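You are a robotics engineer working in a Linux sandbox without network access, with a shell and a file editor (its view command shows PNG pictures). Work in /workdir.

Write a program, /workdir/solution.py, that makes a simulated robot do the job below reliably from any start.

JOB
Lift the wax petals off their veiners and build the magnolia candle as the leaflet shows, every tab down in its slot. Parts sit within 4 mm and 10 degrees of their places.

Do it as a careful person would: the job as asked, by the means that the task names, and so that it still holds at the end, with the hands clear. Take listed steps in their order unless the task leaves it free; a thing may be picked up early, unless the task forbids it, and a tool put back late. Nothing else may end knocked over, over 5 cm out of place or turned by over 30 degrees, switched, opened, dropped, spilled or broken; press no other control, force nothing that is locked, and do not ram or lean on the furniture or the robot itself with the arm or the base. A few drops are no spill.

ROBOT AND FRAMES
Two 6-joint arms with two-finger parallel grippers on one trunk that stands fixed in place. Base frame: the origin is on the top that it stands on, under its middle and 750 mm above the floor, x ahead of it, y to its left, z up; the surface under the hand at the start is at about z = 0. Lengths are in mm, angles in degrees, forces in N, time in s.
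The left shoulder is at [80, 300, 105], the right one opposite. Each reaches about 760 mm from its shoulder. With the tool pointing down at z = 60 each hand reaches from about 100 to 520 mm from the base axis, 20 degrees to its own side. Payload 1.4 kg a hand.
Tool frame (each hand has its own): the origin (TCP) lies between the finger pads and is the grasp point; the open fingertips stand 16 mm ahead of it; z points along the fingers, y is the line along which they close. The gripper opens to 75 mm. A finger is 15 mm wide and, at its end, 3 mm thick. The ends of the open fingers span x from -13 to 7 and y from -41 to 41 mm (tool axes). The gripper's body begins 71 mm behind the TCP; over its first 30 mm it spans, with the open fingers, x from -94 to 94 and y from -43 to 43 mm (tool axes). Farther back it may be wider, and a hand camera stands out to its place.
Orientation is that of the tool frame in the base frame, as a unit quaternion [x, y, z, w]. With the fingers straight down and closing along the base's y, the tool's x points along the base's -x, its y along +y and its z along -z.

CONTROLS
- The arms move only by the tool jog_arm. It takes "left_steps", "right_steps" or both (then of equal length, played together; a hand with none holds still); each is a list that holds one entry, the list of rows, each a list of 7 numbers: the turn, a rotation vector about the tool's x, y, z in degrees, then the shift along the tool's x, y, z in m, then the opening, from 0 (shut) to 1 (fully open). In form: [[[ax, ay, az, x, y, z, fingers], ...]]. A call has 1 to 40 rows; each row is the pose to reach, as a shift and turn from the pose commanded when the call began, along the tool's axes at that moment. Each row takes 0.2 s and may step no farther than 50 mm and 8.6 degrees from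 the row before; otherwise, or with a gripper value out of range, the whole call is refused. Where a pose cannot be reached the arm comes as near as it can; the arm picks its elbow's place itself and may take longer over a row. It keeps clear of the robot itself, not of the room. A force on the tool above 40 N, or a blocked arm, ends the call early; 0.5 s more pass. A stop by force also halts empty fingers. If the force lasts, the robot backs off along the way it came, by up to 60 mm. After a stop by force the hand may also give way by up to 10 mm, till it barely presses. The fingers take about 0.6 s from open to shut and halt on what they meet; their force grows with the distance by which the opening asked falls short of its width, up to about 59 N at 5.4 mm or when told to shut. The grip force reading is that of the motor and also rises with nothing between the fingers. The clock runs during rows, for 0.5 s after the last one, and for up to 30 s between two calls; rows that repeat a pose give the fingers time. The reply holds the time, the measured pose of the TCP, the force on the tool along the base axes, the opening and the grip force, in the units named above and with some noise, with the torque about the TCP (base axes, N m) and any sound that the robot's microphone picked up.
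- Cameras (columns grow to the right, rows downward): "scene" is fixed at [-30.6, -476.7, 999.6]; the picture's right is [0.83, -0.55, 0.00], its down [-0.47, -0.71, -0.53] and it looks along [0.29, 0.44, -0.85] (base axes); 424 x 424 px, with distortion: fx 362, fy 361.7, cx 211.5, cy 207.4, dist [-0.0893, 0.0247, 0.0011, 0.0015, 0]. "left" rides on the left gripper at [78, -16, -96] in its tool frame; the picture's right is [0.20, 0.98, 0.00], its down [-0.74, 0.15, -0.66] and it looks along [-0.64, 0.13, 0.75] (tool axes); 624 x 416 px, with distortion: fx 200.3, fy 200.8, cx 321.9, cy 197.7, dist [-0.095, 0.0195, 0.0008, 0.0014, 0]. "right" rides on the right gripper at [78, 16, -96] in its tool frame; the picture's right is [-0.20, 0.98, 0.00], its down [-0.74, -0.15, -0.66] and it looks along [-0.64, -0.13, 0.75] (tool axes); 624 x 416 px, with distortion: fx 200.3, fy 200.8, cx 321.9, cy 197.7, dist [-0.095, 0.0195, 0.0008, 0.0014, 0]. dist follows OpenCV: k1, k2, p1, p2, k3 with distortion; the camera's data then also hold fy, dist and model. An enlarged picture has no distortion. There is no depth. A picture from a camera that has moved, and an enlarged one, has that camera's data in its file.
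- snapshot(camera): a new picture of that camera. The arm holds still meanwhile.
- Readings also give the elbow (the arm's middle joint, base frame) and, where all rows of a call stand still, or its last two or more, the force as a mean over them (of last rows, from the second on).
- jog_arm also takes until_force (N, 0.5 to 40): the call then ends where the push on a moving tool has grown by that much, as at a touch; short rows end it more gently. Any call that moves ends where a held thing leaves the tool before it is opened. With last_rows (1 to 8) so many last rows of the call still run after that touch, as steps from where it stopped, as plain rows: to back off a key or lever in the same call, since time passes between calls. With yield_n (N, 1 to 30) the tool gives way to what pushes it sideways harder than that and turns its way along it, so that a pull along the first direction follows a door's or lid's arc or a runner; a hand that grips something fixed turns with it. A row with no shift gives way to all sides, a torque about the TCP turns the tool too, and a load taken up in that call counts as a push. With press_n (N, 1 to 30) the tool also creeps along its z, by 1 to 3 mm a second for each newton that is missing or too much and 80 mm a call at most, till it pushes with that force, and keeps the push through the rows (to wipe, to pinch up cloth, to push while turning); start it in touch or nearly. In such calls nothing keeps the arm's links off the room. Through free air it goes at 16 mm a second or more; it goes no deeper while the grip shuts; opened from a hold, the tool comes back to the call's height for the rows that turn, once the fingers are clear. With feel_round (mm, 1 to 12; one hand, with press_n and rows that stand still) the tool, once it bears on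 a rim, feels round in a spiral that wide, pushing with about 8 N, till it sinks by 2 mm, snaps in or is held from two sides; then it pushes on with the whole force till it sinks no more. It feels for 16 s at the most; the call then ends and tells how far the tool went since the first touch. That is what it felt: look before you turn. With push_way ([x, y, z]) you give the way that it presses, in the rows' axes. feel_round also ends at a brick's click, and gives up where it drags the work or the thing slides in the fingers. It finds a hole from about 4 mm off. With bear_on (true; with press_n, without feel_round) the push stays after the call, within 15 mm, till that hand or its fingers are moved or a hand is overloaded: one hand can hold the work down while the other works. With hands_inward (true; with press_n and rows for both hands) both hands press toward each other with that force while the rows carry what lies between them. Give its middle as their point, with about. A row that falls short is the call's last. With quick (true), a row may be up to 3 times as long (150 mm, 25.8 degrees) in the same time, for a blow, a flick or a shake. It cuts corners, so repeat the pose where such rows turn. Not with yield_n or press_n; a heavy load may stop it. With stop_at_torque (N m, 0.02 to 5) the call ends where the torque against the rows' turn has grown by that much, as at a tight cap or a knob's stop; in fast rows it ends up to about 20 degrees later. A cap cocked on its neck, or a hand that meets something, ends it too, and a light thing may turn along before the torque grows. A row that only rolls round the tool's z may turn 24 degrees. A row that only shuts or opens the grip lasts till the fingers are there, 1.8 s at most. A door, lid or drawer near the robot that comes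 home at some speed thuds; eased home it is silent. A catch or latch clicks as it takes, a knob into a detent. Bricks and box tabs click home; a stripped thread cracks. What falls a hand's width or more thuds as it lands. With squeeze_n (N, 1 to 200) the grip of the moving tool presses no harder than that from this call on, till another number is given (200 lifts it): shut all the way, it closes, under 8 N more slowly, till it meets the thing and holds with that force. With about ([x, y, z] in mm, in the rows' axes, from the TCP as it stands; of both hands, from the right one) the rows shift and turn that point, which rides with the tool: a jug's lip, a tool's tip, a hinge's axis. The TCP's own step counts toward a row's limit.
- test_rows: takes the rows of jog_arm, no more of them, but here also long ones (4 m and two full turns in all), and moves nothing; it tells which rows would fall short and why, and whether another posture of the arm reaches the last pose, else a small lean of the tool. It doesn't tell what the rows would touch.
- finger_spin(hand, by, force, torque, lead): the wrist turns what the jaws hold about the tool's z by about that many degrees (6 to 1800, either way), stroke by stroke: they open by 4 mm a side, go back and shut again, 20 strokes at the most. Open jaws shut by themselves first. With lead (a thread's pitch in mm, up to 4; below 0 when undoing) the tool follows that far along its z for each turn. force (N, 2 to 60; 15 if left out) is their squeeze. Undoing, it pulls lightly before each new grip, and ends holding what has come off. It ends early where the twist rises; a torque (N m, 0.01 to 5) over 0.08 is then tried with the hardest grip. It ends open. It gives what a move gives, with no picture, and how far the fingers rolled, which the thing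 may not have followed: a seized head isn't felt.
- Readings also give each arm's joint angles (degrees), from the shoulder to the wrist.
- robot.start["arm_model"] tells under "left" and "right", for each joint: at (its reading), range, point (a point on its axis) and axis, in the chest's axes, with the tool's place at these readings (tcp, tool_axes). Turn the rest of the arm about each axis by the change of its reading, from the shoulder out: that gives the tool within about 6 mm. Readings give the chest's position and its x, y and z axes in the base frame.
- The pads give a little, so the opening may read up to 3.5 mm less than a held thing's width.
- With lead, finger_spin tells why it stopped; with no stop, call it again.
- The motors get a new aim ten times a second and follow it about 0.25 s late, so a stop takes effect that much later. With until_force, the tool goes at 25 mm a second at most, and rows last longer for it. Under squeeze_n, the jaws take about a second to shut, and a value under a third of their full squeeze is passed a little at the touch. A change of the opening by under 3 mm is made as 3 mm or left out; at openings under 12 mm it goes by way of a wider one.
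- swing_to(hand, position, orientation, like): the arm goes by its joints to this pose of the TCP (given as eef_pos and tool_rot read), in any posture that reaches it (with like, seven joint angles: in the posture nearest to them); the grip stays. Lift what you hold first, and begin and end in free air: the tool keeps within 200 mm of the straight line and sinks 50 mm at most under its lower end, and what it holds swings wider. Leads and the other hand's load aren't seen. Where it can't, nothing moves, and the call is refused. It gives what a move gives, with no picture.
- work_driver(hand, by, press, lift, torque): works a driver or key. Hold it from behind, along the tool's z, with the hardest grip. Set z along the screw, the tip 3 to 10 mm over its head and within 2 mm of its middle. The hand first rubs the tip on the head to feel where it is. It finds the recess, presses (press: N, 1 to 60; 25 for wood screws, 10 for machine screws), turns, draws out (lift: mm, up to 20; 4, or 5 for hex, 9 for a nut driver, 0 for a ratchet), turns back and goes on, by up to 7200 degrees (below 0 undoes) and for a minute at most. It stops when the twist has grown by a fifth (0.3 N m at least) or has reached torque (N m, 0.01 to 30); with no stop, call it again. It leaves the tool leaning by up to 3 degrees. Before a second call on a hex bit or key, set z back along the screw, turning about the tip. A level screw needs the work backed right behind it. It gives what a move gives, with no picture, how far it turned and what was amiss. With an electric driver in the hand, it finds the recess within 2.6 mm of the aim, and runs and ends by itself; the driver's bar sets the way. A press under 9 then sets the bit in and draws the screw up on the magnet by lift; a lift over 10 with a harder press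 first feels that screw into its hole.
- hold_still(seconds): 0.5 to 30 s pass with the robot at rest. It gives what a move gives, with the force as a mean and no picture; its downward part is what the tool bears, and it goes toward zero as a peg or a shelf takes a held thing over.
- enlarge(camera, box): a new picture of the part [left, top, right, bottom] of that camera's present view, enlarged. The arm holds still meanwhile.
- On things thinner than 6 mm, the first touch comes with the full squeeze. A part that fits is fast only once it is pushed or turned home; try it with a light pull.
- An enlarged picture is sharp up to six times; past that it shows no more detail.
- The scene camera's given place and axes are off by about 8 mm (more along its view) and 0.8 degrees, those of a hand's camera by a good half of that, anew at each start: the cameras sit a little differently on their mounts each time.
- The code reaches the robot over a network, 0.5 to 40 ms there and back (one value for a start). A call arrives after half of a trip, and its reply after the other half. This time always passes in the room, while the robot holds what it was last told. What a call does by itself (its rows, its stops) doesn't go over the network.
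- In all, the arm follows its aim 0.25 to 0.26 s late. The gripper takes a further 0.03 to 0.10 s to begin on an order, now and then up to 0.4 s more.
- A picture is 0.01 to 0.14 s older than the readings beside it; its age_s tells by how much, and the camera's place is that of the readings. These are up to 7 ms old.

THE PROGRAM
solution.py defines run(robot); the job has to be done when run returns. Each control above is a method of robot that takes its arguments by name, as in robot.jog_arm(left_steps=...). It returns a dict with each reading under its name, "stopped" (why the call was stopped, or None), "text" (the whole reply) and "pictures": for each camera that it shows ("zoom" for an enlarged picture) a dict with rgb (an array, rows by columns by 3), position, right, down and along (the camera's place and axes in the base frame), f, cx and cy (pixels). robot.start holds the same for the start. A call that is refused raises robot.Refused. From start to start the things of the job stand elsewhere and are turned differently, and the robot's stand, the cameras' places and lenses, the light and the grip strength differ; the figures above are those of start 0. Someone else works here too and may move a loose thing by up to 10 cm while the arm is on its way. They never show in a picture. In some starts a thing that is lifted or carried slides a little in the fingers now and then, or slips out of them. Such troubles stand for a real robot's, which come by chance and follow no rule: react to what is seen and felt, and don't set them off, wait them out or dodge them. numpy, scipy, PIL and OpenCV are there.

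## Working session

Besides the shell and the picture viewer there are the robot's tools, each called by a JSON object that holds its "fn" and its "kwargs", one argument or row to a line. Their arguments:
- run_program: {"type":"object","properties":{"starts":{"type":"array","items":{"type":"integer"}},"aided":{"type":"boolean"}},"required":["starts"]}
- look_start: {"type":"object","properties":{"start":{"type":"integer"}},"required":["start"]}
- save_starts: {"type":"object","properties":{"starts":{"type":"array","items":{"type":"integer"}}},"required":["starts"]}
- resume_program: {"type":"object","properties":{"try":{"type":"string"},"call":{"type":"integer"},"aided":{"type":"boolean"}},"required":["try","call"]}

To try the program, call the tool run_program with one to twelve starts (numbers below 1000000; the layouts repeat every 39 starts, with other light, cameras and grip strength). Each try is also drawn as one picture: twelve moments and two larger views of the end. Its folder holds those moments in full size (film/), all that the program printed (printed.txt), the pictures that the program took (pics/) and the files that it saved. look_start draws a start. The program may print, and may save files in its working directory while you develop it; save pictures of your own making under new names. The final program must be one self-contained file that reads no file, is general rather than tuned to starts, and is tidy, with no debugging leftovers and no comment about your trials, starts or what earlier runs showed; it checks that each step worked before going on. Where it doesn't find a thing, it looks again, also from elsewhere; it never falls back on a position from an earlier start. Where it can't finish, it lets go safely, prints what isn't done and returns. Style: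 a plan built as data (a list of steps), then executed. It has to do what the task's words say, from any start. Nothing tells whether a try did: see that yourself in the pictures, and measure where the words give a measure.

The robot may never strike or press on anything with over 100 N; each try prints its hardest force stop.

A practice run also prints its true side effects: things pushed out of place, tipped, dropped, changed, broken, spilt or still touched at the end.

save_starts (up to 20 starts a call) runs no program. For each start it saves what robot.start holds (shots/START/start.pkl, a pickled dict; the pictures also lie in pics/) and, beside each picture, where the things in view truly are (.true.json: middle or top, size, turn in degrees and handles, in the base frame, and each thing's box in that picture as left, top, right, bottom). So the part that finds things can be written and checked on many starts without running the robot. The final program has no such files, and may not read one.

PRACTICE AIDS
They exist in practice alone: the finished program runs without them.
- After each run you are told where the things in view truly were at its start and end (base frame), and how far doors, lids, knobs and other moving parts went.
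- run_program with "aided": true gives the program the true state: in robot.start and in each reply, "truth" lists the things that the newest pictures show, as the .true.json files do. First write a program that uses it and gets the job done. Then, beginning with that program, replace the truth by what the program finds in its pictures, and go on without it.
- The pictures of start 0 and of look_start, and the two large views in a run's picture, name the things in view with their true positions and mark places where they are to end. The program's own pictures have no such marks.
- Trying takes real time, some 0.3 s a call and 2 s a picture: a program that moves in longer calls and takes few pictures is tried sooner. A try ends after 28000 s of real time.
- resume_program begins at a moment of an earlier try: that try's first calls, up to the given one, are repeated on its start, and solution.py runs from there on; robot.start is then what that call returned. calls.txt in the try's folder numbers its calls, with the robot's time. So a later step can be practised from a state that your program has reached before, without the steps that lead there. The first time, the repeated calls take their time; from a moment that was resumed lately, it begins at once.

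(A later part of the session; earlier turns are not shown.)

```bash
cd /workdir && cat parts/i_building*
```

```text
# ---------------------------------------------------------------- handling the parts

SQUEEZE = 12.0
HOVER = 28.0
TOOL = np.eye(4)


def seating_error(kind, slot, T):
    """How far a part at T on the base stands above its seat, and lies off it in mm and in degrees."""
    error = inv(standing(kind, slot)) @ T
    turn = angle_between(error[:3, 2], UP) if kind is HEART else np.degrees(norm(to_twist(error)[:3]))
    foot, middle = (apply(error, point) - point for point in (kind.foot, kind.middle))
    return foot[2], norm(middle), turn


def sits_well(part):
    height, shift, turn = seating_error(part.kind, part.slot, part.estimate.pose)
    return part.estimate.score > 0.3 and height < 2 and shift < 3.5 and turn < 7


def grasping_pose(kind, T, grasp, spin, height=0.0):
    """The tool that far over its grasp on a part at T, its fingertips clear of the table."""
    floor = min(apply(T, kind.mesh.vertices)[:, 2].min(), 3)
    return raised(T @ spin @ grasp.pose, height + above_table(T @ spin @ grasp.pose, grasp, floor))


class Builder(Workplace):
    """Takes parts, carries them and seats them."""

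    def __init__(self, robot):
        super().__init__(robot)
        self.held = self.grasp = self.grip = None       # the part in hand, the grasp meant, and the part's pose in it
        self.flower = self.target = self.planner = None     # the base as the hand sees it, and the seat aimed at
        self.failures, self.missed = [], []     # (place, arm, grasp) that came to nothing, and places not reached

    def taken(self, kind):
        return frozenset(part.slot for part in self.seated(kind))

    def load(self):
        return apply(self.grip.pose, self.held.kind.mesh.vertices[::3])

    def resting_places(self, kind):
        """Poses in which a part could be set down, on open table within reach."""
        heights = self.obstacles(self.arm).heights
        heights[disc(self.base[:3, 3], 90)] = TALL
        room = cv2.distanceTransform(np.uint8(heights == 0), cv2.DIST_L2, 5) * CELL
        spots, appeal = [], np.minimum(room, 70) - norm(CELL_CENTRES - self.base[:2, 3]) / 10
        appeal[(room < 48) | (CELL_CENTRES[..., 0] < 130)] = -np.inf
        while len(spots) < 12 and appeal.max() > -np.inf:
            spots.append(np.r_[CELL_CENTRES.reshape(-1, 2)[appeal.argmax()], 0])
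            appeal[disc(spots[-1], 70)] = -np.inf
        R = np.concatenate([rot("z", np.arange(0, 360, 30 if tilt else 360)) @ rot("y", tilt) for tilt in kind.rest_tilts])
        return np.concatenate([resting(kind, R, spot) for spot in spots])

    def replan(self, kind):
        self.planner = Planner(kind, self.base, self.resting_places(kind),
                               {arm: self.obstacles(arm) for arm in self.arms},
                               {arm: self.obstacles(arm, self.seated()) for arm in self.arms})

    def failures_at(self, part):
        place = apply(self.placed(part), part.kind.middle)
        return [(arm, grasp) for spot, arm, grasp in self.failures if norm(spot - place) < 25]

    def doubt(self, part, arm, grasp):
        """Cost of taking a part in a way that is like one that has failed."""
        return sum(0.3 + (other_arm is arm) * (0.5 + 1.2 * (angle_between(grasp.pose[:3, 0], other.pose[:3, 0]) < 30))
                   for other_arm, other in self.failures_at(part))

    def options(self, kind):
        """(cost, part, arm, grasp, turn about the part's axis) for each way to take the next part."""
        planner, taken, grasps = self.planner, self.taken(kind), GRASPS[kind]
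        cost, slot, costs = planner.restanding(taken)
        for part in self.seated(kind):
            if not sits_well(part):
                cost, slot = -np.inf, part.slot
                costs = planner.work[taken - {slot}][..., slot] + planner.taking
        if cost < planner.adding(taken) - 0.01:
            part = next(part for part in self.seated(kind) if part.slot == slot)
            return [(costs[a, g], part, arm, grasp,
                     SPINS[kind][slot_cost(planner.flower_maps[arm], kind, self.base, grasp)[1][slot]])
                    for a, arm in enumerate(self.arms) for g, grasp in enumerate(grasps)]
        onward, options = planner.taking + np.minimum(planner.values(taken)[0], 400), []
        for part, (a, arm) in itertools.product(self.loose(kind), enumerate(self.arms)):
            obstacles = self.obstacles(arm, [part])
            for g, grasp in enumerate(grasps):
                cost, spin = table_cost(obstacles, kind, part.estimate.pose[None], grasp)
                options.append((cost[0] + onward[a, g], part, arm, grasp, SPINS[kind][spin[0]]))
        return options

    def choose(self, kind):
        """The cheapest of the options to which there is a free way."""
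        self.replan(kind)
        options = [option for option in self.options(kind) if option[0] < np.inf]
        options.sort(key=lambda option: option[0] + self.doubt(*option[1:4]) + 0.3 * (option[2] is not self.arm))
        for _, part, arm, grasp, spin in options[:25]:
            if self.reachable(arm, grasping_pose(kind, self.placed(part), grasp, spin, HOVER), grasp.opening):
                return part, arm, grasp, spin
        for part in self.loose(kind):
            part.inspected = False
        raise Setback(f"no {kind.name} can be taken")

    def fetch(self, kind):
        for _ in range(3):
            if self.missing(kind):
                self.search(kind)
            for part in [part for part in self.loose(kind) if not part.inspected]:
                self.inspect(part, twice=bool(self.failures_at(part)))
            if not self.missing(kind) and all(part.inspected for part in self.loose(kind)):
                break
        part, arm, grasp, spin = self.choose(kind)
        self.failures.append((apply(self.placed(part), kind.middle), arm, grasp))
        self.use(arm)
        if part.slot is None:
            self.pick_up(part, grasp, spin)
        else:
            self.draw_out(part, grasp, spin)
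        self.failures.pop()

    def pick_up(self, part, grasp, spin):
        arm = self.arm
        tool = lambda height: grasping_pose(part.kind, part.estimate.pose, grasp, spin, height)
        arm.opening, part.inspected = grasp.opening, False
        self.travel(arm.solve(tool(HOVER)))
        for height, degrees, mm, least in ((9, 2, 3, 0.28), (0, 0.4, 0.9, 0.1)):
            self.measure(part, degrees, mm, least)
            arm.move(TOOL, tool(height))
            arm.expect(TOOL, tool(height), 8)
        arm.settle(TOOL, tool(0), [2, 2, 2, 1.2, 1.2, 0.7], tries=4)
        arm.expect(TOOL, tool(0), 3.5)
        self.close_on(part, grasp, part.estimate.pose)

    def draw_out(self, part, grasp, spin):
        arm = self.arm
        arm.opening, self.flower = grasp.width + 7, guess(self.base, 1, 2.5, BASE_MIDDLE)
        self.travel(arm.solve(raised(self.placed(part) @ spin @ grasp.pose, HOVER)))
        for height in (12, 4, 0):
            self.see_flower(apply(self.flower.pose @ part.estimate.pose, part.kind.mesh.vertices))
            goal = raised(self.flower.pose @ part.estimate.pose @ spin @ grasp.pose, height)
            arm.move(TOOL, goal)
            arm.settle(TOOL, goal, [1.5, 1.5, 1.5, 0.7, 0.7, 1])
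        self.close_on(part, grasp, self.flower.pose @ part.estimate.pose)

    def close_on(self, part, grasp, T):
        """Shuts the fingers on a part at T, lifts it and measures how it is held."""
        arm = self.arm
        self.grasp, self.grip = grasp, guess(inv(arm.tool()) @ T, 2, 1.5, part.kind.middle)
        arm.set_fingers(0, squeeze_n=SQUEEZE)
        if self.slipped() or not -5 < arm.width - grasp.width < (3 if grasp.for_slots else 7):
            raise Setback(f"the fingers missed the {part.kind.name}")
        self.parts.remove(part)
        self.held, self.missed = part, []
        arm.follow(self.obstacles(arm).lifted(arm.q, HOVER, self.load()), pace=7)
        self.see_held(close_view(arm, apply(arm.tool(), self.load()), 14), part.kind.mesh, 6, self.bodies())

    def slipped(self):
        return self.arm.width < 0.45 * self.grasp.width

    def see_held(self, picture, mesh, degrees, others):
        """Measures the held part, which should have moved between the pads by no more than about that much."""
        arm, kind = self.arm, self.held.kind
        if self.slipped():
            raise Setback(f"the {kind.name} has slipped from the fingers")
        cover, best = cover_for(kind, picture, others), None
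        for swing, slack in [(0, degrees)] + [(swing, 10) for swing in (0, -14, 14, -28, 28, -45, 45)]:
            prior = Estimate(pose(rot("y", swing), [0, 0, 10]) @ pose(at=[0, 0, -10]) @ self.grip.pose, self.grip.cov)
            prior = prior.loosened([slack / 2, slack, slack / 2], slack / 3, inv(prior.pose)[:3, 3])
            fit = track(picture, [(mesh, TOOL)], Estimate(arm.tool() @ prior.pose, prior.cov), cover, search_steps(slack))
            best = fit if best is None or fit.score > max(best.score + 0.12, 0.45) else best
            if best.score > 0.6:
                break
        if best.score < 0.3:
            raise Setback(f"the {kind.name} can't be made out between the fingers")
        self.grip = Estimate(inv(arm.tool()) @ best.pose, best.cov, best.score)

    def crowns(self, but=None):
        return [(part.kind.crown, self.flower.pose @ part.estimate.pose) for part in self.seated() if part is not but]

    def see_flower(self, also):
        """Measures the base by its own edges and by the parts in it, in a picture that also shows these points."""
        arm, flower = self.arm, self.flower
        rim = apply(flower.pose, rot("z", np.arange(0, 360, 45))[:, :, 0] * 50 + BASE_MIDDLE)
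        picture = close_view(arm, np.r_[rim, also], 8)
        marks = [(part.kind.crown, part.estimate.pose) for part in self.seated() if sits_well(part)]
        others = [(part.kind.crown, flower.pose @ part.estimate.pose) for part in self.seated() if not sits_well(part)]
        others += [(self.held.kind.mesh, arm.tool() @ self.grip.pose)] if self.held else []
        fit = track(picture, BASE_BODY + marks, flower.loosened(0.4, 1, BASE_MIDDLE), cover_of(picture, others),
                    search_steps(3 * (flower.score == 0)))
        if fit.score < 0.25:
            raise Setback("the flower can't be made out")
        self.flower = fit
        return picture

    def deliver(self, for_slots=True):
        """Takes the held part to the best place to which there is a free way: a slot, or the table."""
        arm, kind = self.arm, self.held.kind
        for_slots = for_slots and self.grasp.for_slots and len(self.missed) < 4
        grasp = Grasp(inv(self.grip.pose), arm.width, self.grasp.opening, 8, 0, for_slots)
        for slot, goal in self.planner.destinations(arm, grasp, self.taken(kind), self.missed):
            if self.reachable(arm, raised(goal @ grasp.pose, HOVER), arm.width, self.load()):
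                self.missed.append(apply(goal, kind.middle))
                return self.set_down(goal, grasp) if slot is None else self.insert(slot, goal)
        raise Setback(f"there is nowhere to put the {kind.name} as it is held")

    def set_down(self, goal, grasp):
        arm, kind = self.arm, self.held.kind
        tool = raised(goal @ grasp.pose, max(1.0, above_table(goal @ grasp.pose, grasp)))
        self.travel(arm.solve(raised(goal @ grasp.pose, HOVER)), self.load())
        arm.move(TOOL, tool, pace=6)
        arm.settle(TOOL, tool, [3, 3, 3, 3, 3, 0.8], tries=3)
        self.let_go(grasp.opening, guess(goal, 8, 4, kind.middle), None)
        if angle_between(tool[:3, 2], -UP) > 55:
            arm.move(TOOL, tool @ pose(at=[0, 0, -25]), pace=4)
        self.rise(pace=7)

    def let_go(self, opening, estimate, slot):
        part, self.held = self.held, None
        part.estimate, part.slot = estimate, slot
        self.parts.append(part)
        self.arm.set_fingers(opening)

    def rise(self, pace):
        arm = self.arm
        arm.follow(self.obstacles(arm).lifted(arm.q, HOVER, self.load() if self.held else None), pace)

    def foot(self):
        """The end of the held part's tab, in the tool frame."""
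        return self.grip.pose @ pose(at=self.held.kind.foot)

    def over_mouth(self, height, outward=0.0):
        return self.flower.pose @ self.target @ pose(at=self.held.kind.foot + [outward, 0, SLOT_DEPTH + height])

    def height(self):
        """Of the tab's end over the slot's mouth."""
        return (inv(self.over_mouth(0)) @ self.arm.tool() @ self.foot())[2, 3]

    def look(self, mesh):
        picture = self.see_flower(apply(self.arm.tool(), self.load()))
        self.see_held(picture, mesh, 2, self.crowns())
        return picture

    def tab_shows(self, picture):
        """Whether the end of the held part's tab is in sight, as it can't be in a slot."""
        kind, T = self.held.kind, self.arm.tool() @ self.grip.pose
        end = apply(T, kind.foot + grid([0], [-3, 0, 3], [1, 2.5]))
        end = end[picture.lookup(cover_of(picture, self.crowns() + [(kind.crown, T)]), end) > 1000]
        return len(end) > 3 and picture.lookup(likeness(picture, kind), end).mean() > 0.5

    def insert(self, slot, seat):
        """Lines the tab up over the slot by sight, enters it, pushes it to the bottom and lets go."""
        arm, part = self.arm, self.held
        self.flower, self.target = guess(self.base, 1, 2.5, BASE_MIDDLE), inv(self.base) @ seat
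        q = arm.solve(raised(seat @ inv(self.grip.pose), HOVER))
        self.travel(([q] + self.obstacles(arm).lifted(q, 40 * bool(self.seated()), self.load()))[-1], self.load())
        for height in (16, 4)[not self.seated():]:
            self.look(part.kind.mesh)
            arm.move(self.foot(), self.over_mouth(height))
        if not any(self.enter(outward) for outward in (0, 0.8, -0.8)):
            raise Setback(f"the {part.kind.name} didn't enter its slot")
        self.push_home()
        self.let_go(arm.width + 6, Estimate(inv(self.flower.pose) @ arm.tool() @ self.grip.pose, self.grip.cov), slot)
        self.rise(pace=7)
        if self.check_seated([part]):
            self.review([part])

    def enter(self, outward):
        """Lines the tab up and lowers it by the shoulder alone, which keeps it on course; says whether it went in."""
        arm, kind, tolerance = self.arm, self.held.kind, np.array([1.5, 1.5, 2, 0.45, 0.45, 1.2])
        for attempt in range(5):
            self.look(kind.mesh)
            rate = arm.rates(self.foot())[3:, 1]
            start = pose(at=rate * np.clip(self.height(), 2.5, 5) / rate[2]) @ self.over_mouth(0, outward)
            if (abs(arm.miss(self.foot(), start)) <= tolerance * (1.3 + 0.2 * attempt)).all():
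                break
            arm.settle(self.foot(), start, tolerance)
        arm.follow([arm.q - np.eye(6)[1] * (self.height() + 4) / rate[2]], pace=3, rest=1)
        self.look(kind.crown)
        if -2.8 < self.height() < -0.6:
            arm.move(self.foot(), self.over_mouth(-6), pace=3)
            self.look(kind.crown)
        if self.height() > -2.8:
            arm.move(self.foot(), self.over_mouth(4, outward), pace=4)
            return False
        return True

    def push_home(self):
        kind = self.held.kind
        for beyond, left in ((1, 1), (1.5, 1.2), (2.5, 1.8), (3.5, 2.5)):
            self.arm.move(self.foot(), self.over_mouth(-SLOT_DEPTH - beyond), pace=3)
            picture = self.look(kind.crown)
            if self.height() < left - SLOT_DEPTH:
                if self.tab_shows(picture):
                    raise Setback(f"the {kind.name} has gone down beside its slot")
                return
        raise Setback(f"the {kind.name} won't go down in its slot")

    def check_seated(self, parts):
        """Measures how these parts stand on the base; returns those that aren't seen to sit well."""
        picture = self.see_flower(np.concatenate([apply(self.flower.pose @ part.estimate.pose, part.kind.mesh.vertices)
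                                                  for part in parts]))
        for part in parts:
            kind, cover = part.kind, cover_of(picture, self.crowns(part))
            priors = [guess(self.flower.pose @ standing(kind, part.slot), 1.5, 0.7, kind.foot),
                      guess(self.flower.pose @ part.estimate.pose, 5, 2.5, kind.foot)]
            near, far = (track(picture, [(kind.crown, TOOL)], prior, cover, search_steps(3)) for prior in priors)
            fit = far if far.score > max(near.score + 0.12, 0.45) else near
            part.estimate = Estimate(inv(self.flower.pose) @ fit.pose, fit.cov, fit.score)
            if sits_well(part):
                part.estimate.pose = standing(kind, part.slot)
        return [part for part in parts if not sits_well(part)]

    def review(self, parts):
        """Looks at seated parts from several sides until each is seen to sit well; forgets those that are gone."""
        best = {part: Estimate(part.estimate.pose, part.estimate.cov) for part in parts}
        for aside in ((-60, 0), (0, 90), (0, -90)):
            self.view(apply(self.base, BASE_MIDDLE), (200, 250, 300), aside)
            self.flower = guess(self.base, 1, 2.5, BASE_MIDDLE)
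            parts = self.check_seated(parts)
            best = {part: max(best[part], part.estimate, key=lambda fit: fit.score) for part in parts}
            if not parts:
                return
        for part in parts:
            part.estimate = best[part]
            if part.estimate.score < 0.3:
                self.parts.remove(part)

    def seat(self, kind, count):
        """Moves parts of this kind until that many of them sit well in their slots."""
        for _ in range(8):
            if not self.held and len(self.seated(kind)) >= count and all(map(sits_well, self.seated(kind))):
                return
            if not self.held:
                self.fetch(kind)
            self.deliver()
        raise Setback(f"the {kind.name} is still not seated")

    def check_layers(self, *kinds):
        """Looks the flower over, and seats anew what has come out of place."""
        if not self.held:
            self.review(self.seated())
        for kind in sorted(kinds, key=lambda kind: not (self.held and self.held.kind is kind)):
            self.seat(kind, len(SLOTS[kind]))

    def back_off(self):
        """After a setback: gives up a hold that has failed, and takes the hand up into free air."""
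        arm = self.arm
        if self.held:
            arm.set_fingers(0)
            self.held = None if self.slipped() else self.held
        if not self.held and arm.opening == 0:
            arm.set_fingers(self.grasp.opening)
        self.rise(pace=10)

    def clear_hands(self):
        if self.held:
            self.deliver(for_slots=False)
        self.park()


# ---------------------------------------------------------------- the plan

@dataclass
class Step:
    name: str
    action: object
    arguments: tuple = ()
    tries: int = 3


def seating_steps(kind):
    total = len(SLOTS[kind])
    return [Step(f"seat {kind.name} {count} of {total}", Builder.seat, (kind, count), tries=12)
            for count in range(1, total + 1)]


PLAN = [
    Step("fold the arms out of the way", Builder.fold_arms),
    Step("find the flower base", Builder.locate_base),
    Step("calibrate the nearer arm", Builder.calibrate_arm, (0,)),
    Step("calibrate the farther arm", Builder.calibrate_arm, (1,)),
    Step("survey the farther arm's side", Builder.survey, (1,)),
    Step("survey the nearer arm's side", Builder.survey, (0,)),
    *seating_steps(WHITE),
    Step("check the white petals", Builder.check_layers, (WHITE,), tries=8),
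    *seating_steps(HEART),
    *seating_steps(PINK),
    Step("check the whole flower", Builder.check_layers, (WHITE, HEART, PINK), tries=8),
    Step("take the hands clear", Builder.clear_hands),
]


def carry_out(builder, step):
    """Tries a step until it works; says whether it did."""
    for attempt in range(step.tries):
        try:
            if attempt:
                builder.back_off()
            step.action(builder, *step.arguments)
            return True
        except Setback as setback:
            print(f"{step.name}: {setback}")
    return False


def run(robot):
    builder = Builder(robot)
    for done, step in enumerate(PLAN):
        if not carry_out(builder, step):
            carry_out(builder, Step("back off", Builder.back_off))
            carry_out(builder, PLAN[-1])
            print("Not done: " + "; ".join(step.name for step in PLAN[done:-1]))
            return
    print("The magnolia candle is built.")
```

```bash
cd /workdir && cat parts/e_vision* parts/f_finding*
```

```text
# ---------------------------------------------------------------- vision

@dataclass
class Estimate:
    """A pose, the covariance of a twist in its own frame, and the share of its outline that was found."""
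    pose: np.ndarray
    cov: np.ndarray
    score: float = 0.0

    def loosened(self, degrees, mm, about=(0, 0, 0)):
        """The same, less sure by turns and shifts along the base axes about a point of the body."""
        carry = adjoint(pose(self.pose[:3, :3].T, about))
        return Estimate(self.pose, self.cov + carry @ spread(degrees, mm) @ carry.T, self.score)


def guess(T, degrees, mm, about=(0, 0, 0)):
    return Estimate(T, np.zeros((6, 6))).loosened(degrees, mm, about)


def sample(image, uv, interpolation=cv2.INTER_LINEAR):
    flat = uv.reshape(-1, 2).astype(np.float32)
    padded = np.resize(flat, (len(flat) // 1000 + 1, 1000, 2))
    values = cv2.remap(image, padded, None, interpolation)
    return values.reshape((-1,) + image.shape[2:])[:len(flat)].reshape(uv.shape[:-1] + image.shape[2:])


class Picture:
    """A picture from a hand's camera; it is placed by that arm's present calibration."""

    def __init__(self, arm, data):
        self.arm, self.q, self.width, self.rgb = arm, arm.q, arm.width, data.get("rgb")
        self.focal = np.array([data["f"], data.get("fy", data["f"])])
        self.centre = np.array([data["cx"], data["cy"]])
        self.distortion = np.array(data.get("dist", np.zeros(5)), float)
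        self.size = np.array(self.rgb.shape[1::-1])

    @property
    def camera(self):
        return self.arm.tool(self.q) @ self.arm.mount

    def pixels(self, local):
        """Where points in the camera's frame show in the picture."""
        flat = local[..., :2] / np.maximum(local[..., 2:], 1.0)
        if self.distortion.any():
            r2 = np.minimum((flat ** 2).sum(-1, keepdims=True), 6)
            flat = flat * (1 + self.distortion[0] * r2 + self.distortion[1] * r2 ** 2)
        return flat * self.focal + self.centre

    def project(self, points):
        return self.pixels(apply(inv(self.camera), points))

    def inside(self, uv, border=0):
        return ((uv >= border) & (uv <= self.size - 1 - border)).all(-1)

    def lookup(self, image, points):
        return sample(image, self.project(points), cv2.INTER_NEAREST)

    def at_height(self, uv, height):
        """The points at a given height that show at these pixels."""
        flat = ((np.reshape(uv, (-1, 1, 2)) - self.centre) / self.focal)
        flat = cv2.undistortPoints(flat, np.eye(3), self.distortion)[:, 0]
        camera = self.camera
        rays = np.c_[flat, np.ones(len(flat))] @ camera[:3, :3].T
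        return camera[:3, 3] + rays * (height - camera[2, 3]) / np.minimum(rays[:, 2:], -1e-3)

    def hand(self):
        return finger_mesh(self.width), self.arm.tool(self.q)

    def depths(self, bodies, behind=None):
        """Distance to the nearest of the (mesh, pose) pairs at each pixel."""
        image, corners, view = np.full(self.size[::-1], 1e4, np.float32), [np.zeros((0, 3, 3))], inv(self.camera)
        for mesh, T in bodies:
            corners.append(apply(view @ T, mesh.vertices)[mesh.faces[mesh.facing(inv(view @ T)[:3, 3])]])
        corners = np.concatenate(corners)
        uv = self.pixels(corners)
        shown = (corners[..., 2].min(1) > 10) & (uv.max(1) > 0).all(1) & (uv.min(1) < self.size).all(1)
        depth, uv = corners[shown, :, 2].mean(1), np.round(uv[shown] * 16).astype(np.int32)
        for k in np.argsort(-depth):
            cv2.fillConvexPoly(image, uv[k], float(depth[k]), cv2.LINE_8, 4)
        return image if behind is None else np.minimum(image, behind)


def find_edges(picture, uv, normals, tints, reach):
    """Offset in pixels along each normal to the best edge within reach, and that edge's contrast."""
    step = max(0.5, reach / 14)
    offsets = step * np.arange(-int(reach / step) - 4, int(reach / step) + 5)
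    line = uv[:, None] + offsets[:, None] * normals[:, None]
    aside = (normals[:, None, ::-1] * [1, -1]) * max(1.0, step)
    colours = sum(sample(picture.rgb, line + k * aside) * picture.arm.balance for k in (-1, 0, 1)) / 3
    light = colours.mean(2)
    profile = (colours * tints[:, None]).sum(2) / (0.6 * light + 0.4 * light.mean(1, keepdims=True) + 20)
    fall = -gaussian_filter1d(profile, max(0.8 / step, 0.8), axis=1, order=1) * max(2 / step, 2)
    k = (fall * np.exp(-0.35 * (offsets / reach) ** 2))[:, 3:-3].argmax(1) + 3
    before, peak, after = (fall[np.arange(len(k)), k + i] for i in (-1, 0, 1))
    between = np.clip(0.5 * (before - after) / np.minimum(before - 2 * peak + after, -1e-9), -1, 1)
    return offsets[k] + step * between, peak * (peak >= np.maximum(before, after))


def visible_outline(picture, body, T, cover):
    """The outline of a body (meshes with poses) at pose T, without what it hides itself or cover hides."""
    view = inv(picture.camera) @ T
    parts = []
    for mesh, P in body:
        points, ways, tints = mesh.outline(inv(view @ P)[:3, 3])
        parts.append((apply(P, points), ways @ P[:3, :3].T, tints, np.full(len(points), mesh is BASE)))
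    points, ways, tints, engraved = map(np.concatenate, zip(*parts))
    uv, normals, depth = outline_in_picture(picture, view, points, ways)
    own = picture.depths([(mesh, T @ P) for mesh, P in body if mesh is not BASE])
    beyond = sample(own, uv + 2.5 * normals, cv2.INTER_NEAREST)
    outer = np.where(engraved, beyond > depth, beyond > depth + (15 if len(body) > 1 else 100))
    seen = picture.inside(uv, 4) & (sample(cover, uv, cv2.INTER_NEAREST) > depth - 2)
    return points[outer & seen], ways[outer & seen], tints[outer & seen], outer.sum()


def outline_in_picture(picture, view, points, ways):
    local = apply(view, points)
    uv = picture.pixels(local)
    way = unit(picture.pixels(local + 0.1 * ways @ view[:3, :3].T) - uv)
    return uv, way[:, ::-1] * [-1, 1], local[:, 2]


def cover_of(picture, others=()):
    """Depths of the fingers and of other bodies, a little widened."""
    return cv2.erode(picture.depths([picture.hand(), *others]), np.ones((11, 11), np.uint8))


def cover_for(kind, picture, others):
    """The same, taking in parts of its own kind behind a part, against which its outline doesn't show."""
    alike = picture.depths([(mesh, T) for mesh, T in others if mesh in (kind.mesh, kind.crown)])
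    return np.where(alike < 1000, 0, cover_of(picture, others))


def track(picture, body, prior, cover, reaches=(4, 2.5, 1.5, 0.8, 0.6)):
    """Fits a body's outline to the edges in an enlarged picture, searching within each reach (mm) in turn."""
    T, prior_weight = prior.pose, np.linalg.inv(prior.cov)
    for turn, reach in enumerate(reaches):
        if turn % 2 == 0:
            points, ways, tints, whole = visible_outline(picture, body, T, cover)
            if len(points) < 12:
                return Estimate(prior.pose, prior.cov)
        view = inv(picture.camera) @ T
        uv, normals, depth = outline_in_picture(picture, view, points, ways)
        scale = picture.focal[0] / depth
        offsets, contrast = find_edges(picture, uv, normals, tints, max(reach * np.median(scale), 2))
        gradient = np.c_[normals, -(normals * (uv - picture.centre)).sum(1) / picture.focal[0]] @ view[:3, :3]
        J, gaps, step = np.c_[np.cross(points, gradient), gradient], offsets / scale, np.zeros(6)
        trust, noise = np.clip(contrast / 0.04 - 0.5, 0, 1), max(reach / 4, body[0][0].roughness, 0.4 / np.median(scale))
        for _ in range(5):
            agreement = trust / (1 + ((gaps - J @ step) / noise) ** 2)
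            weighted = J.T * agreement / (3 * noise) ** 2
            information = weighted @ J + prior_weight
            step = np.linalg.solve(information, weighted @ gaps + prior_weight @ to_twist(inv(T) @ prior.pose))
        T = T @ from_twist(step)
    found = trust * np.exp(-0.5 * ((gaps - J @ step) / (2 * noise)) ** 2)
    return Estimate(T, np.linalg.inv(information), found.sum() / max(len(points), 0.4 * whole))


# ---------------------------------------------------------------- finding things

TABLE_COLOUR = np.array([0.85, 1, 0.85], np.float32)
BASE_BODY = [(BASE, np.eye(4))]
BASE_MIDDLE = np.array([0, 0, 30.0])


def white_balance(picture):
    """Gains that give the green table its usual colour in this camera."""
    colours = picture.rgb.reshape(-1, 3) + np.float32(1)
    ratios = colours / colours[:, 1:2]
    green = (ratios[:, 0] < 0.94) & (ratios[:, 2] < 0.96) & (colours[:, 1] > 50)
    return TABLE_COLOUR / np.median(ratios[green], 0) if green.mean() > 0.03 else picture.arm.balance


def chroma(picture, blur=0.7):
    """Log ratios of red and blue to green, zero on the table, and the brightness of green."""
    colours = cv2.GaussianBlur(picture.rgb * picture.arm.balance, (0, 0), blur)
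    red, green, blue = np.moveaxis(np.log(colours / TABLE_COLOUR + 2), -1, 0)
    return red - green, blue - green, colours[..., 1]


def pixels_per_mm(picture, point):
    return picture.focal[0] / max(apply(inv(picture.camera), point)[2], 20)


def wide_view(arm):
    picture = Picture(arm, arm.robot.snapshot(camera=arm.name)["pictures"][arm.name])
    arm.balance = white_balance(picture)
    return picture


def close_view(arm, points, border):
    """An enlarged picture of these points and of border mm round them."""
    lens, points = Picture(arm, arm.lens), np.reshape(points, (-1, 3))
    uv = np.clip(lens.project(points), 0, lens.size)
    half = np.ptp(uv, axis=0) / 2 + border * pixels_per_mm(lens, points.mean(0))
    half = np.clip((half / lens.size).max(), 0.085, 0.5) * lens.size
    corner = np.clip((uv.min(0) + uv.max(0)) / 2 - half, 0, lens.size - 2 * half)
    reply = arm.robot.enlarge(camera=arm.name, box=[int(v) for v in np.r_[corner, corner + 2 * half]])
    return Picture(arm, reply["pictures"]["zoom"])


def bare_table(picture):
    """Pixels that surely show the table; crumbs of wax on it don't count."""
    red, blue, green = chroma(picture, 1.2)
    bare = cv2.medianBlur(np.uint8((np.hypot(red, blue) < 0.1) & (green > 25) & (cover_of(picture) > 1000)), 5)
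    crumb, doubt = (cv2.getStructuringElement(cv2.MORPH_ELLIPSE, (2 * round(mm * picture.focal[0]) + 1,) * 2)
                    for mm in (3.5 / picture.camera[2, 3], 0.007))
    return cv2.erode(cv2.morphologyEx(bare, cv2.MORPH_CLOSE, crumb), doubt)


def match(picture, image, poses, probes, reach, step):
    """Slides each pose over the table to where its probes, (pixels, weights), score best in the image."""
    steps = np.arange(-reach, reach + 0.1, step)
    shifts, middle = grid(steps, steps, [0]), poses[:, :3, 3].mean(0)
    slide = (picture.project(middle + shifts) - picture.project(middle))[:, None]
    image = cv2.GaussianBlur(image.astype(np.float32), (0, 0), 0.6 * step * pixels_per_mm(picture, middle))
    scores = np.array([sample(image, uv + slide) @ weights for uv, weights in probes])
    return pose(at=shifts[scores.argmax(1)]) @ poses, scores.max(1)


def lime_spots(picture):
    """Places on the table where a patch of the base's colour and size shows, the likeliest first."""
    red, blue, green = chroma(picture)
    lime = cv2.morphologyEx(np.uint8((blue < -0.13) & (red < 0.12) & (green > 35)), cv2.MORPH_CLOSE, np.ones((5, 5)))
    spots = []
    for contour in cv2.findContours(lime, cv2.RETR_EXTERNAL, cv2.CHAIN_APPROX_NONE)[0]:
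        if len(contour) > 30:
            rim = picture.at_height(cv2.convexHull(contour), 25)
            (x, y), radius = cv2.minEnclosingCircle(np.float32(rim[:, :2]))
            area = cv2.contourArea(np.float32(rim[:, :2]))
            if 30 < radius < 62 and area > 1800 and 100 < x < 650 and abs(y) < 550:
                spots.append((abs(radius - 43) / 10 - area / (np.pi * radius ** 2) * 3, x, y))
    return [np.array([x, y, BASE_MIDDLE[2]]) for _, x, y in sorted(spots)]


def find_base(picture, spot):
    """The base's pose, as an arm that may not be calibrated yet sees it near the given spot."""
    ring = lambda radius, height, first: rot("z", np.arange(first, 360, 72))[:, :, 0] * radius + height * UP
    dark = np.concatenate([ring(32, 27, 36), ring(18, 35, 0), ring(0, 35, 0), ring(52, 14, 0), ring(52, 14, 36)])
    bright = np.concatenate([ring(32, 28, 0), ring(32, 28, 14), ring(32, 28, 58), ring(20, 36, 36), ring(11, 36, 0)])
    lime = (picture.rgb * picture.arm.balance) @ np.float32([0, 1, -1])
    lime = np.clip(lime / np.percentile(lime, 98), 0.3, 0.8)
    yaw, nearer = grid(np.arange(-36, 36, 6), np.arange(-0.12, 0.13, 0.06)).T
    poses = pose(rot("z", yaw), spot - BASE_MIDDLE + nearer[:, None] * (picture.camera[:3, 3] - spot))
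    weights = np.r_[-np.ones(len(dark)), np.ones(len(bright))]
    probes = [(uv, weights) for uv in picture.project(apply(poses, np.r_[dark, bright]))]
    poses, scores = match(picture, lime, poses, probes, 40, 2.5)
    cover = cover_of(picture)
    fits = [track(picture, BASE_BODY, guess(poses[k], 5, 15, BASE_MIDDLE), cover, (3, 2.5, 2, 1.5, 1, 0.6, 0.6))
            for k in np.argsort(-scores)[:3]]
    return max(fits, key=lambda fit: fit.score)


def find_fingers(picture):
    """Where the fingers really are in a picture of them."""
    body, cover = [(finger_mesh(picture.width, FINGER[:7]), np.eye(4))], picture.depths([])
    return track(picture, body, guess(picture.arm.tool(picture.q), 0.5, 3), cover, (5, 4, 3, 2, 1.2, 0.6, 0.6))


class Sighting:
    """A fit of the base or of the fingers, kept as the camera saw it."""

    def __init__(self, picture, fit, of_base):
        self.picture, self.seen, self.of_base = picture, inv(picture.camera) @ fit.pose, of_base
        cov = fit.loosened(0.25, 0.8).cov if of_base else fit.loosened(0.5, 0.1).cov
        self.whitening = np.linalg.cholesky(np.linalg.inv(cov)).T

    def error(self, base):
        picture = self.picture
        error = inv(picture.camera @ self.seen) @ (base if self.of_base else picture.arm.tool(picture.q))
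        fifths = np.round(heading(error) / 72)
        error = self.whitening @ to_twist(error @ pose(rot("z", -72 * fifths)))
        return error / (1 + error @ error / 40) ** 0.25


def calibrate(arms, sightings, base):
    """Fits the joints' offsets and the cameras' mounts to the sightings; returns the base's pose."""
    sizes = np.tile(np.r_[np.full(6, 2.0), np.radians([0.5] * 3), 3, 3, 8], len(arms))

    def placed(x):
        for arm, values in zip(arms, (x[3:] * sizes).reshape(-1, 12)):
            arm.offsets, arm.mount_error = values[:6], values[6:]
        return pose(rot("z", x[2]), [x[0], x[1], 0])

    def residuals(x):
        T = placed(x)
        return np.concatenate([x[3:]] + [sighting.error(T) for sighting in sightings])

    present = np.concatenate([np.r_[arm.offsets, arm.mount_error] for arm in arms]) / sizes
    return placed(least_squares(residuals, np.r_[base[:2, 3], heading(base), present], ftol=1e-4, max_nfev=25).x)


def colour_masks(picture):
    """Pixels of each kind's colour. A white petal may blush at its root and fade to cream at its tip."""
    red, blue, green = chroma(picture)
    lit = green > 55
    pink = lit & (red > 0.41) & (blue > 0.17)
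    return {WHITE: (green > 85) & (red + blue > 0.36) & (blue > 0.07) & ~pink, PINK: pink,
            HEART: lit & (red > 0.22) & (blue < -0.42)}


def likeness(picture, kind):
    """How well each pixel suits the kind, from 0 to 1."""
    red, blue, green = chroma(picture)
    if kind is HEART:
        return np.clip((red - blue - 0.55) / 0.3, 0, 1)
    if kind is PINK:
        return np.clip((red + blue - 0.3) / 0.3, 0, 1)
    pale = np.clip((red - 0.05) / 0.1, 0, 1) * np.clip((blue + 0.08) / 0.06, 0, 1) * np.clip((green - 65) / 30, 0, 1)
    rosy, bright = (red + blue - 0.33) / 0.04, (green / np.median(green) - 1.55) / 0.35
    return pale * (0.6 + 0.4 * np.clip(np.maximum(rosy, bright), 0, 1))


def colour_spots(picture):
    """(kind, place on the table) of every patch that may be a part."""
    spots = []
    for kind, mask in colour_masks(picture).items():
        room = cv2.distanceTransform(cv2.morphologyEx(np.uint8(mask), cv2.MORPH_CLOSE, np.ones((3, 3))), cv2.DIST_L2, 3)
        for _ in range(25):
            _, radius, _, uv = cv2.minMaxLoc(room)
            if radius < 1.9:
                break
            place = picture.at_height(uv, kind.usual_height)[0]
            scale = pixels_per_mm(picture, place)
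            cv2.circle(room, uv, int(max(radius * 1.5, 30 * scale)), 0, -1)
            if 4 < radius / scale < 45 and -60 < place[0] < 720 and abs(place[1]) < 800:
                spots.append((kind, place))
    return spots


def resting(kind, R, middle):
    """Poses with the given orientations that touch the table, their middles over the given place."""
    at = middle - R @ kind.middle
    at[..., 2] = -(kind.mesh.vertices @ R[..., 2, :, None]).min((-1, -2))
    return pose(R, at)


def refit(kind, start, pictures, covers, reaches):
    """Carries an estimate through the pictures in turn, allowing for the arm's error between them."""
    scores = []
    for picture, cover in zip(pictures, covers):
        prior = start.loosened(0.4, 1.2, kind.middle) if scores else start
        start = track(picture, kind.whole, prior, cover, reaches)
        scores.append(start.score)
    return Estimate(start.pose, start.cov, np.mean(scores))


def rough_poses(kind, attitudes, place, picture, floor):
    """Poses near a place in these attitudes, one for every turn, and how well each suits the picture's colours."""
    eye = picture.camera[:3, 3]
    R = np.concatenate([rot("z", np.arange(0, 360, 15 if tilt or kind is not HEART else 360)) @ rot("x", roll)
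                        @ rot("y", tilt) for tilt, roll in attitudes])
    poses, probes = raised(resting(kind, R, place), floor), []
    poses[:, :2, 3] += np.outer((apply(poses, kind.middle)[:, 2] - place[2]) / (eye[2] - place[2]), eye[:2] - place[:2])
    for T in poses:
        points, ways, _ = kind.mesh.outline(apply(inv(T), eye))
        uv, normals, depth = outline_in_picture(picture, inv(picture.camera) @ T, points[::3], ways[::3])
        normals *= 2.2 * picture.focal[0] / depth[:, None]
        probes.append((np.r_[uv - normals, uv + normals], np.repeat([1, -0.8], len(uv)) / (len(uv) + 20)))
    return match(picture, likeness(picture, kind), poses, probes, 27, 3)


def find_part(kind, place, pictures, others, floor):
    """The pose of a part that lies near a place, about floor mm over the table, as the last picture shows it."""
    covers, colour = [cover_of(picture, others) for picture in pictures], likeness(pictures[-1], kind)
    usual, overturned = ([(tilt, 0)] for tilt in kind.rest_tilts)
    best = Estimate(np.eye(4), np.eye(6))
    # Attitudes, how far off they may be in degrees and mm, how many to try, and the fit that makes them needless.
    for attitudes, degrees, mm, tries, enough in ((usual, 1.5, 2.5, 3, 1), (overturned, 4, 3, 3, 1),
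                                                  (kind.other_attitudes, 12, 6, 12, 0.8)):
        if best.score > enough:
            break
        poses, scores = rough_poses(kind, attitudes, place, pictures[0], floor)
        to_beat = best.score + 0.02 * (attitudes is not usual)
        for _ in range(tries):
            T = poses[scores.argmax()]
            start = guess(T, [degrees + floor / 3] * 2 + [12], [8, 8, mm + floor / 3], kind.middle)
            fit = refit(kind, start, pictures, covers, (5, 4, 3, 2, 1.2, 0.7, 0.7))
            fit.score *= np.clip(pictures[-1].lookup(colour, apply(fit.pose, kind.inner)).mean() / 0.5, 0, 1)
            best = fit if fit.score > max(best.score, to_beat) else best
            scores[np.trace(poses[:, :3, :3] @ T[:3, :3].T, axis1=1, axis2=2) > 2.75] = -9
            if best.score > 0.8 or scores.max() < 0:
                break
    return best
```

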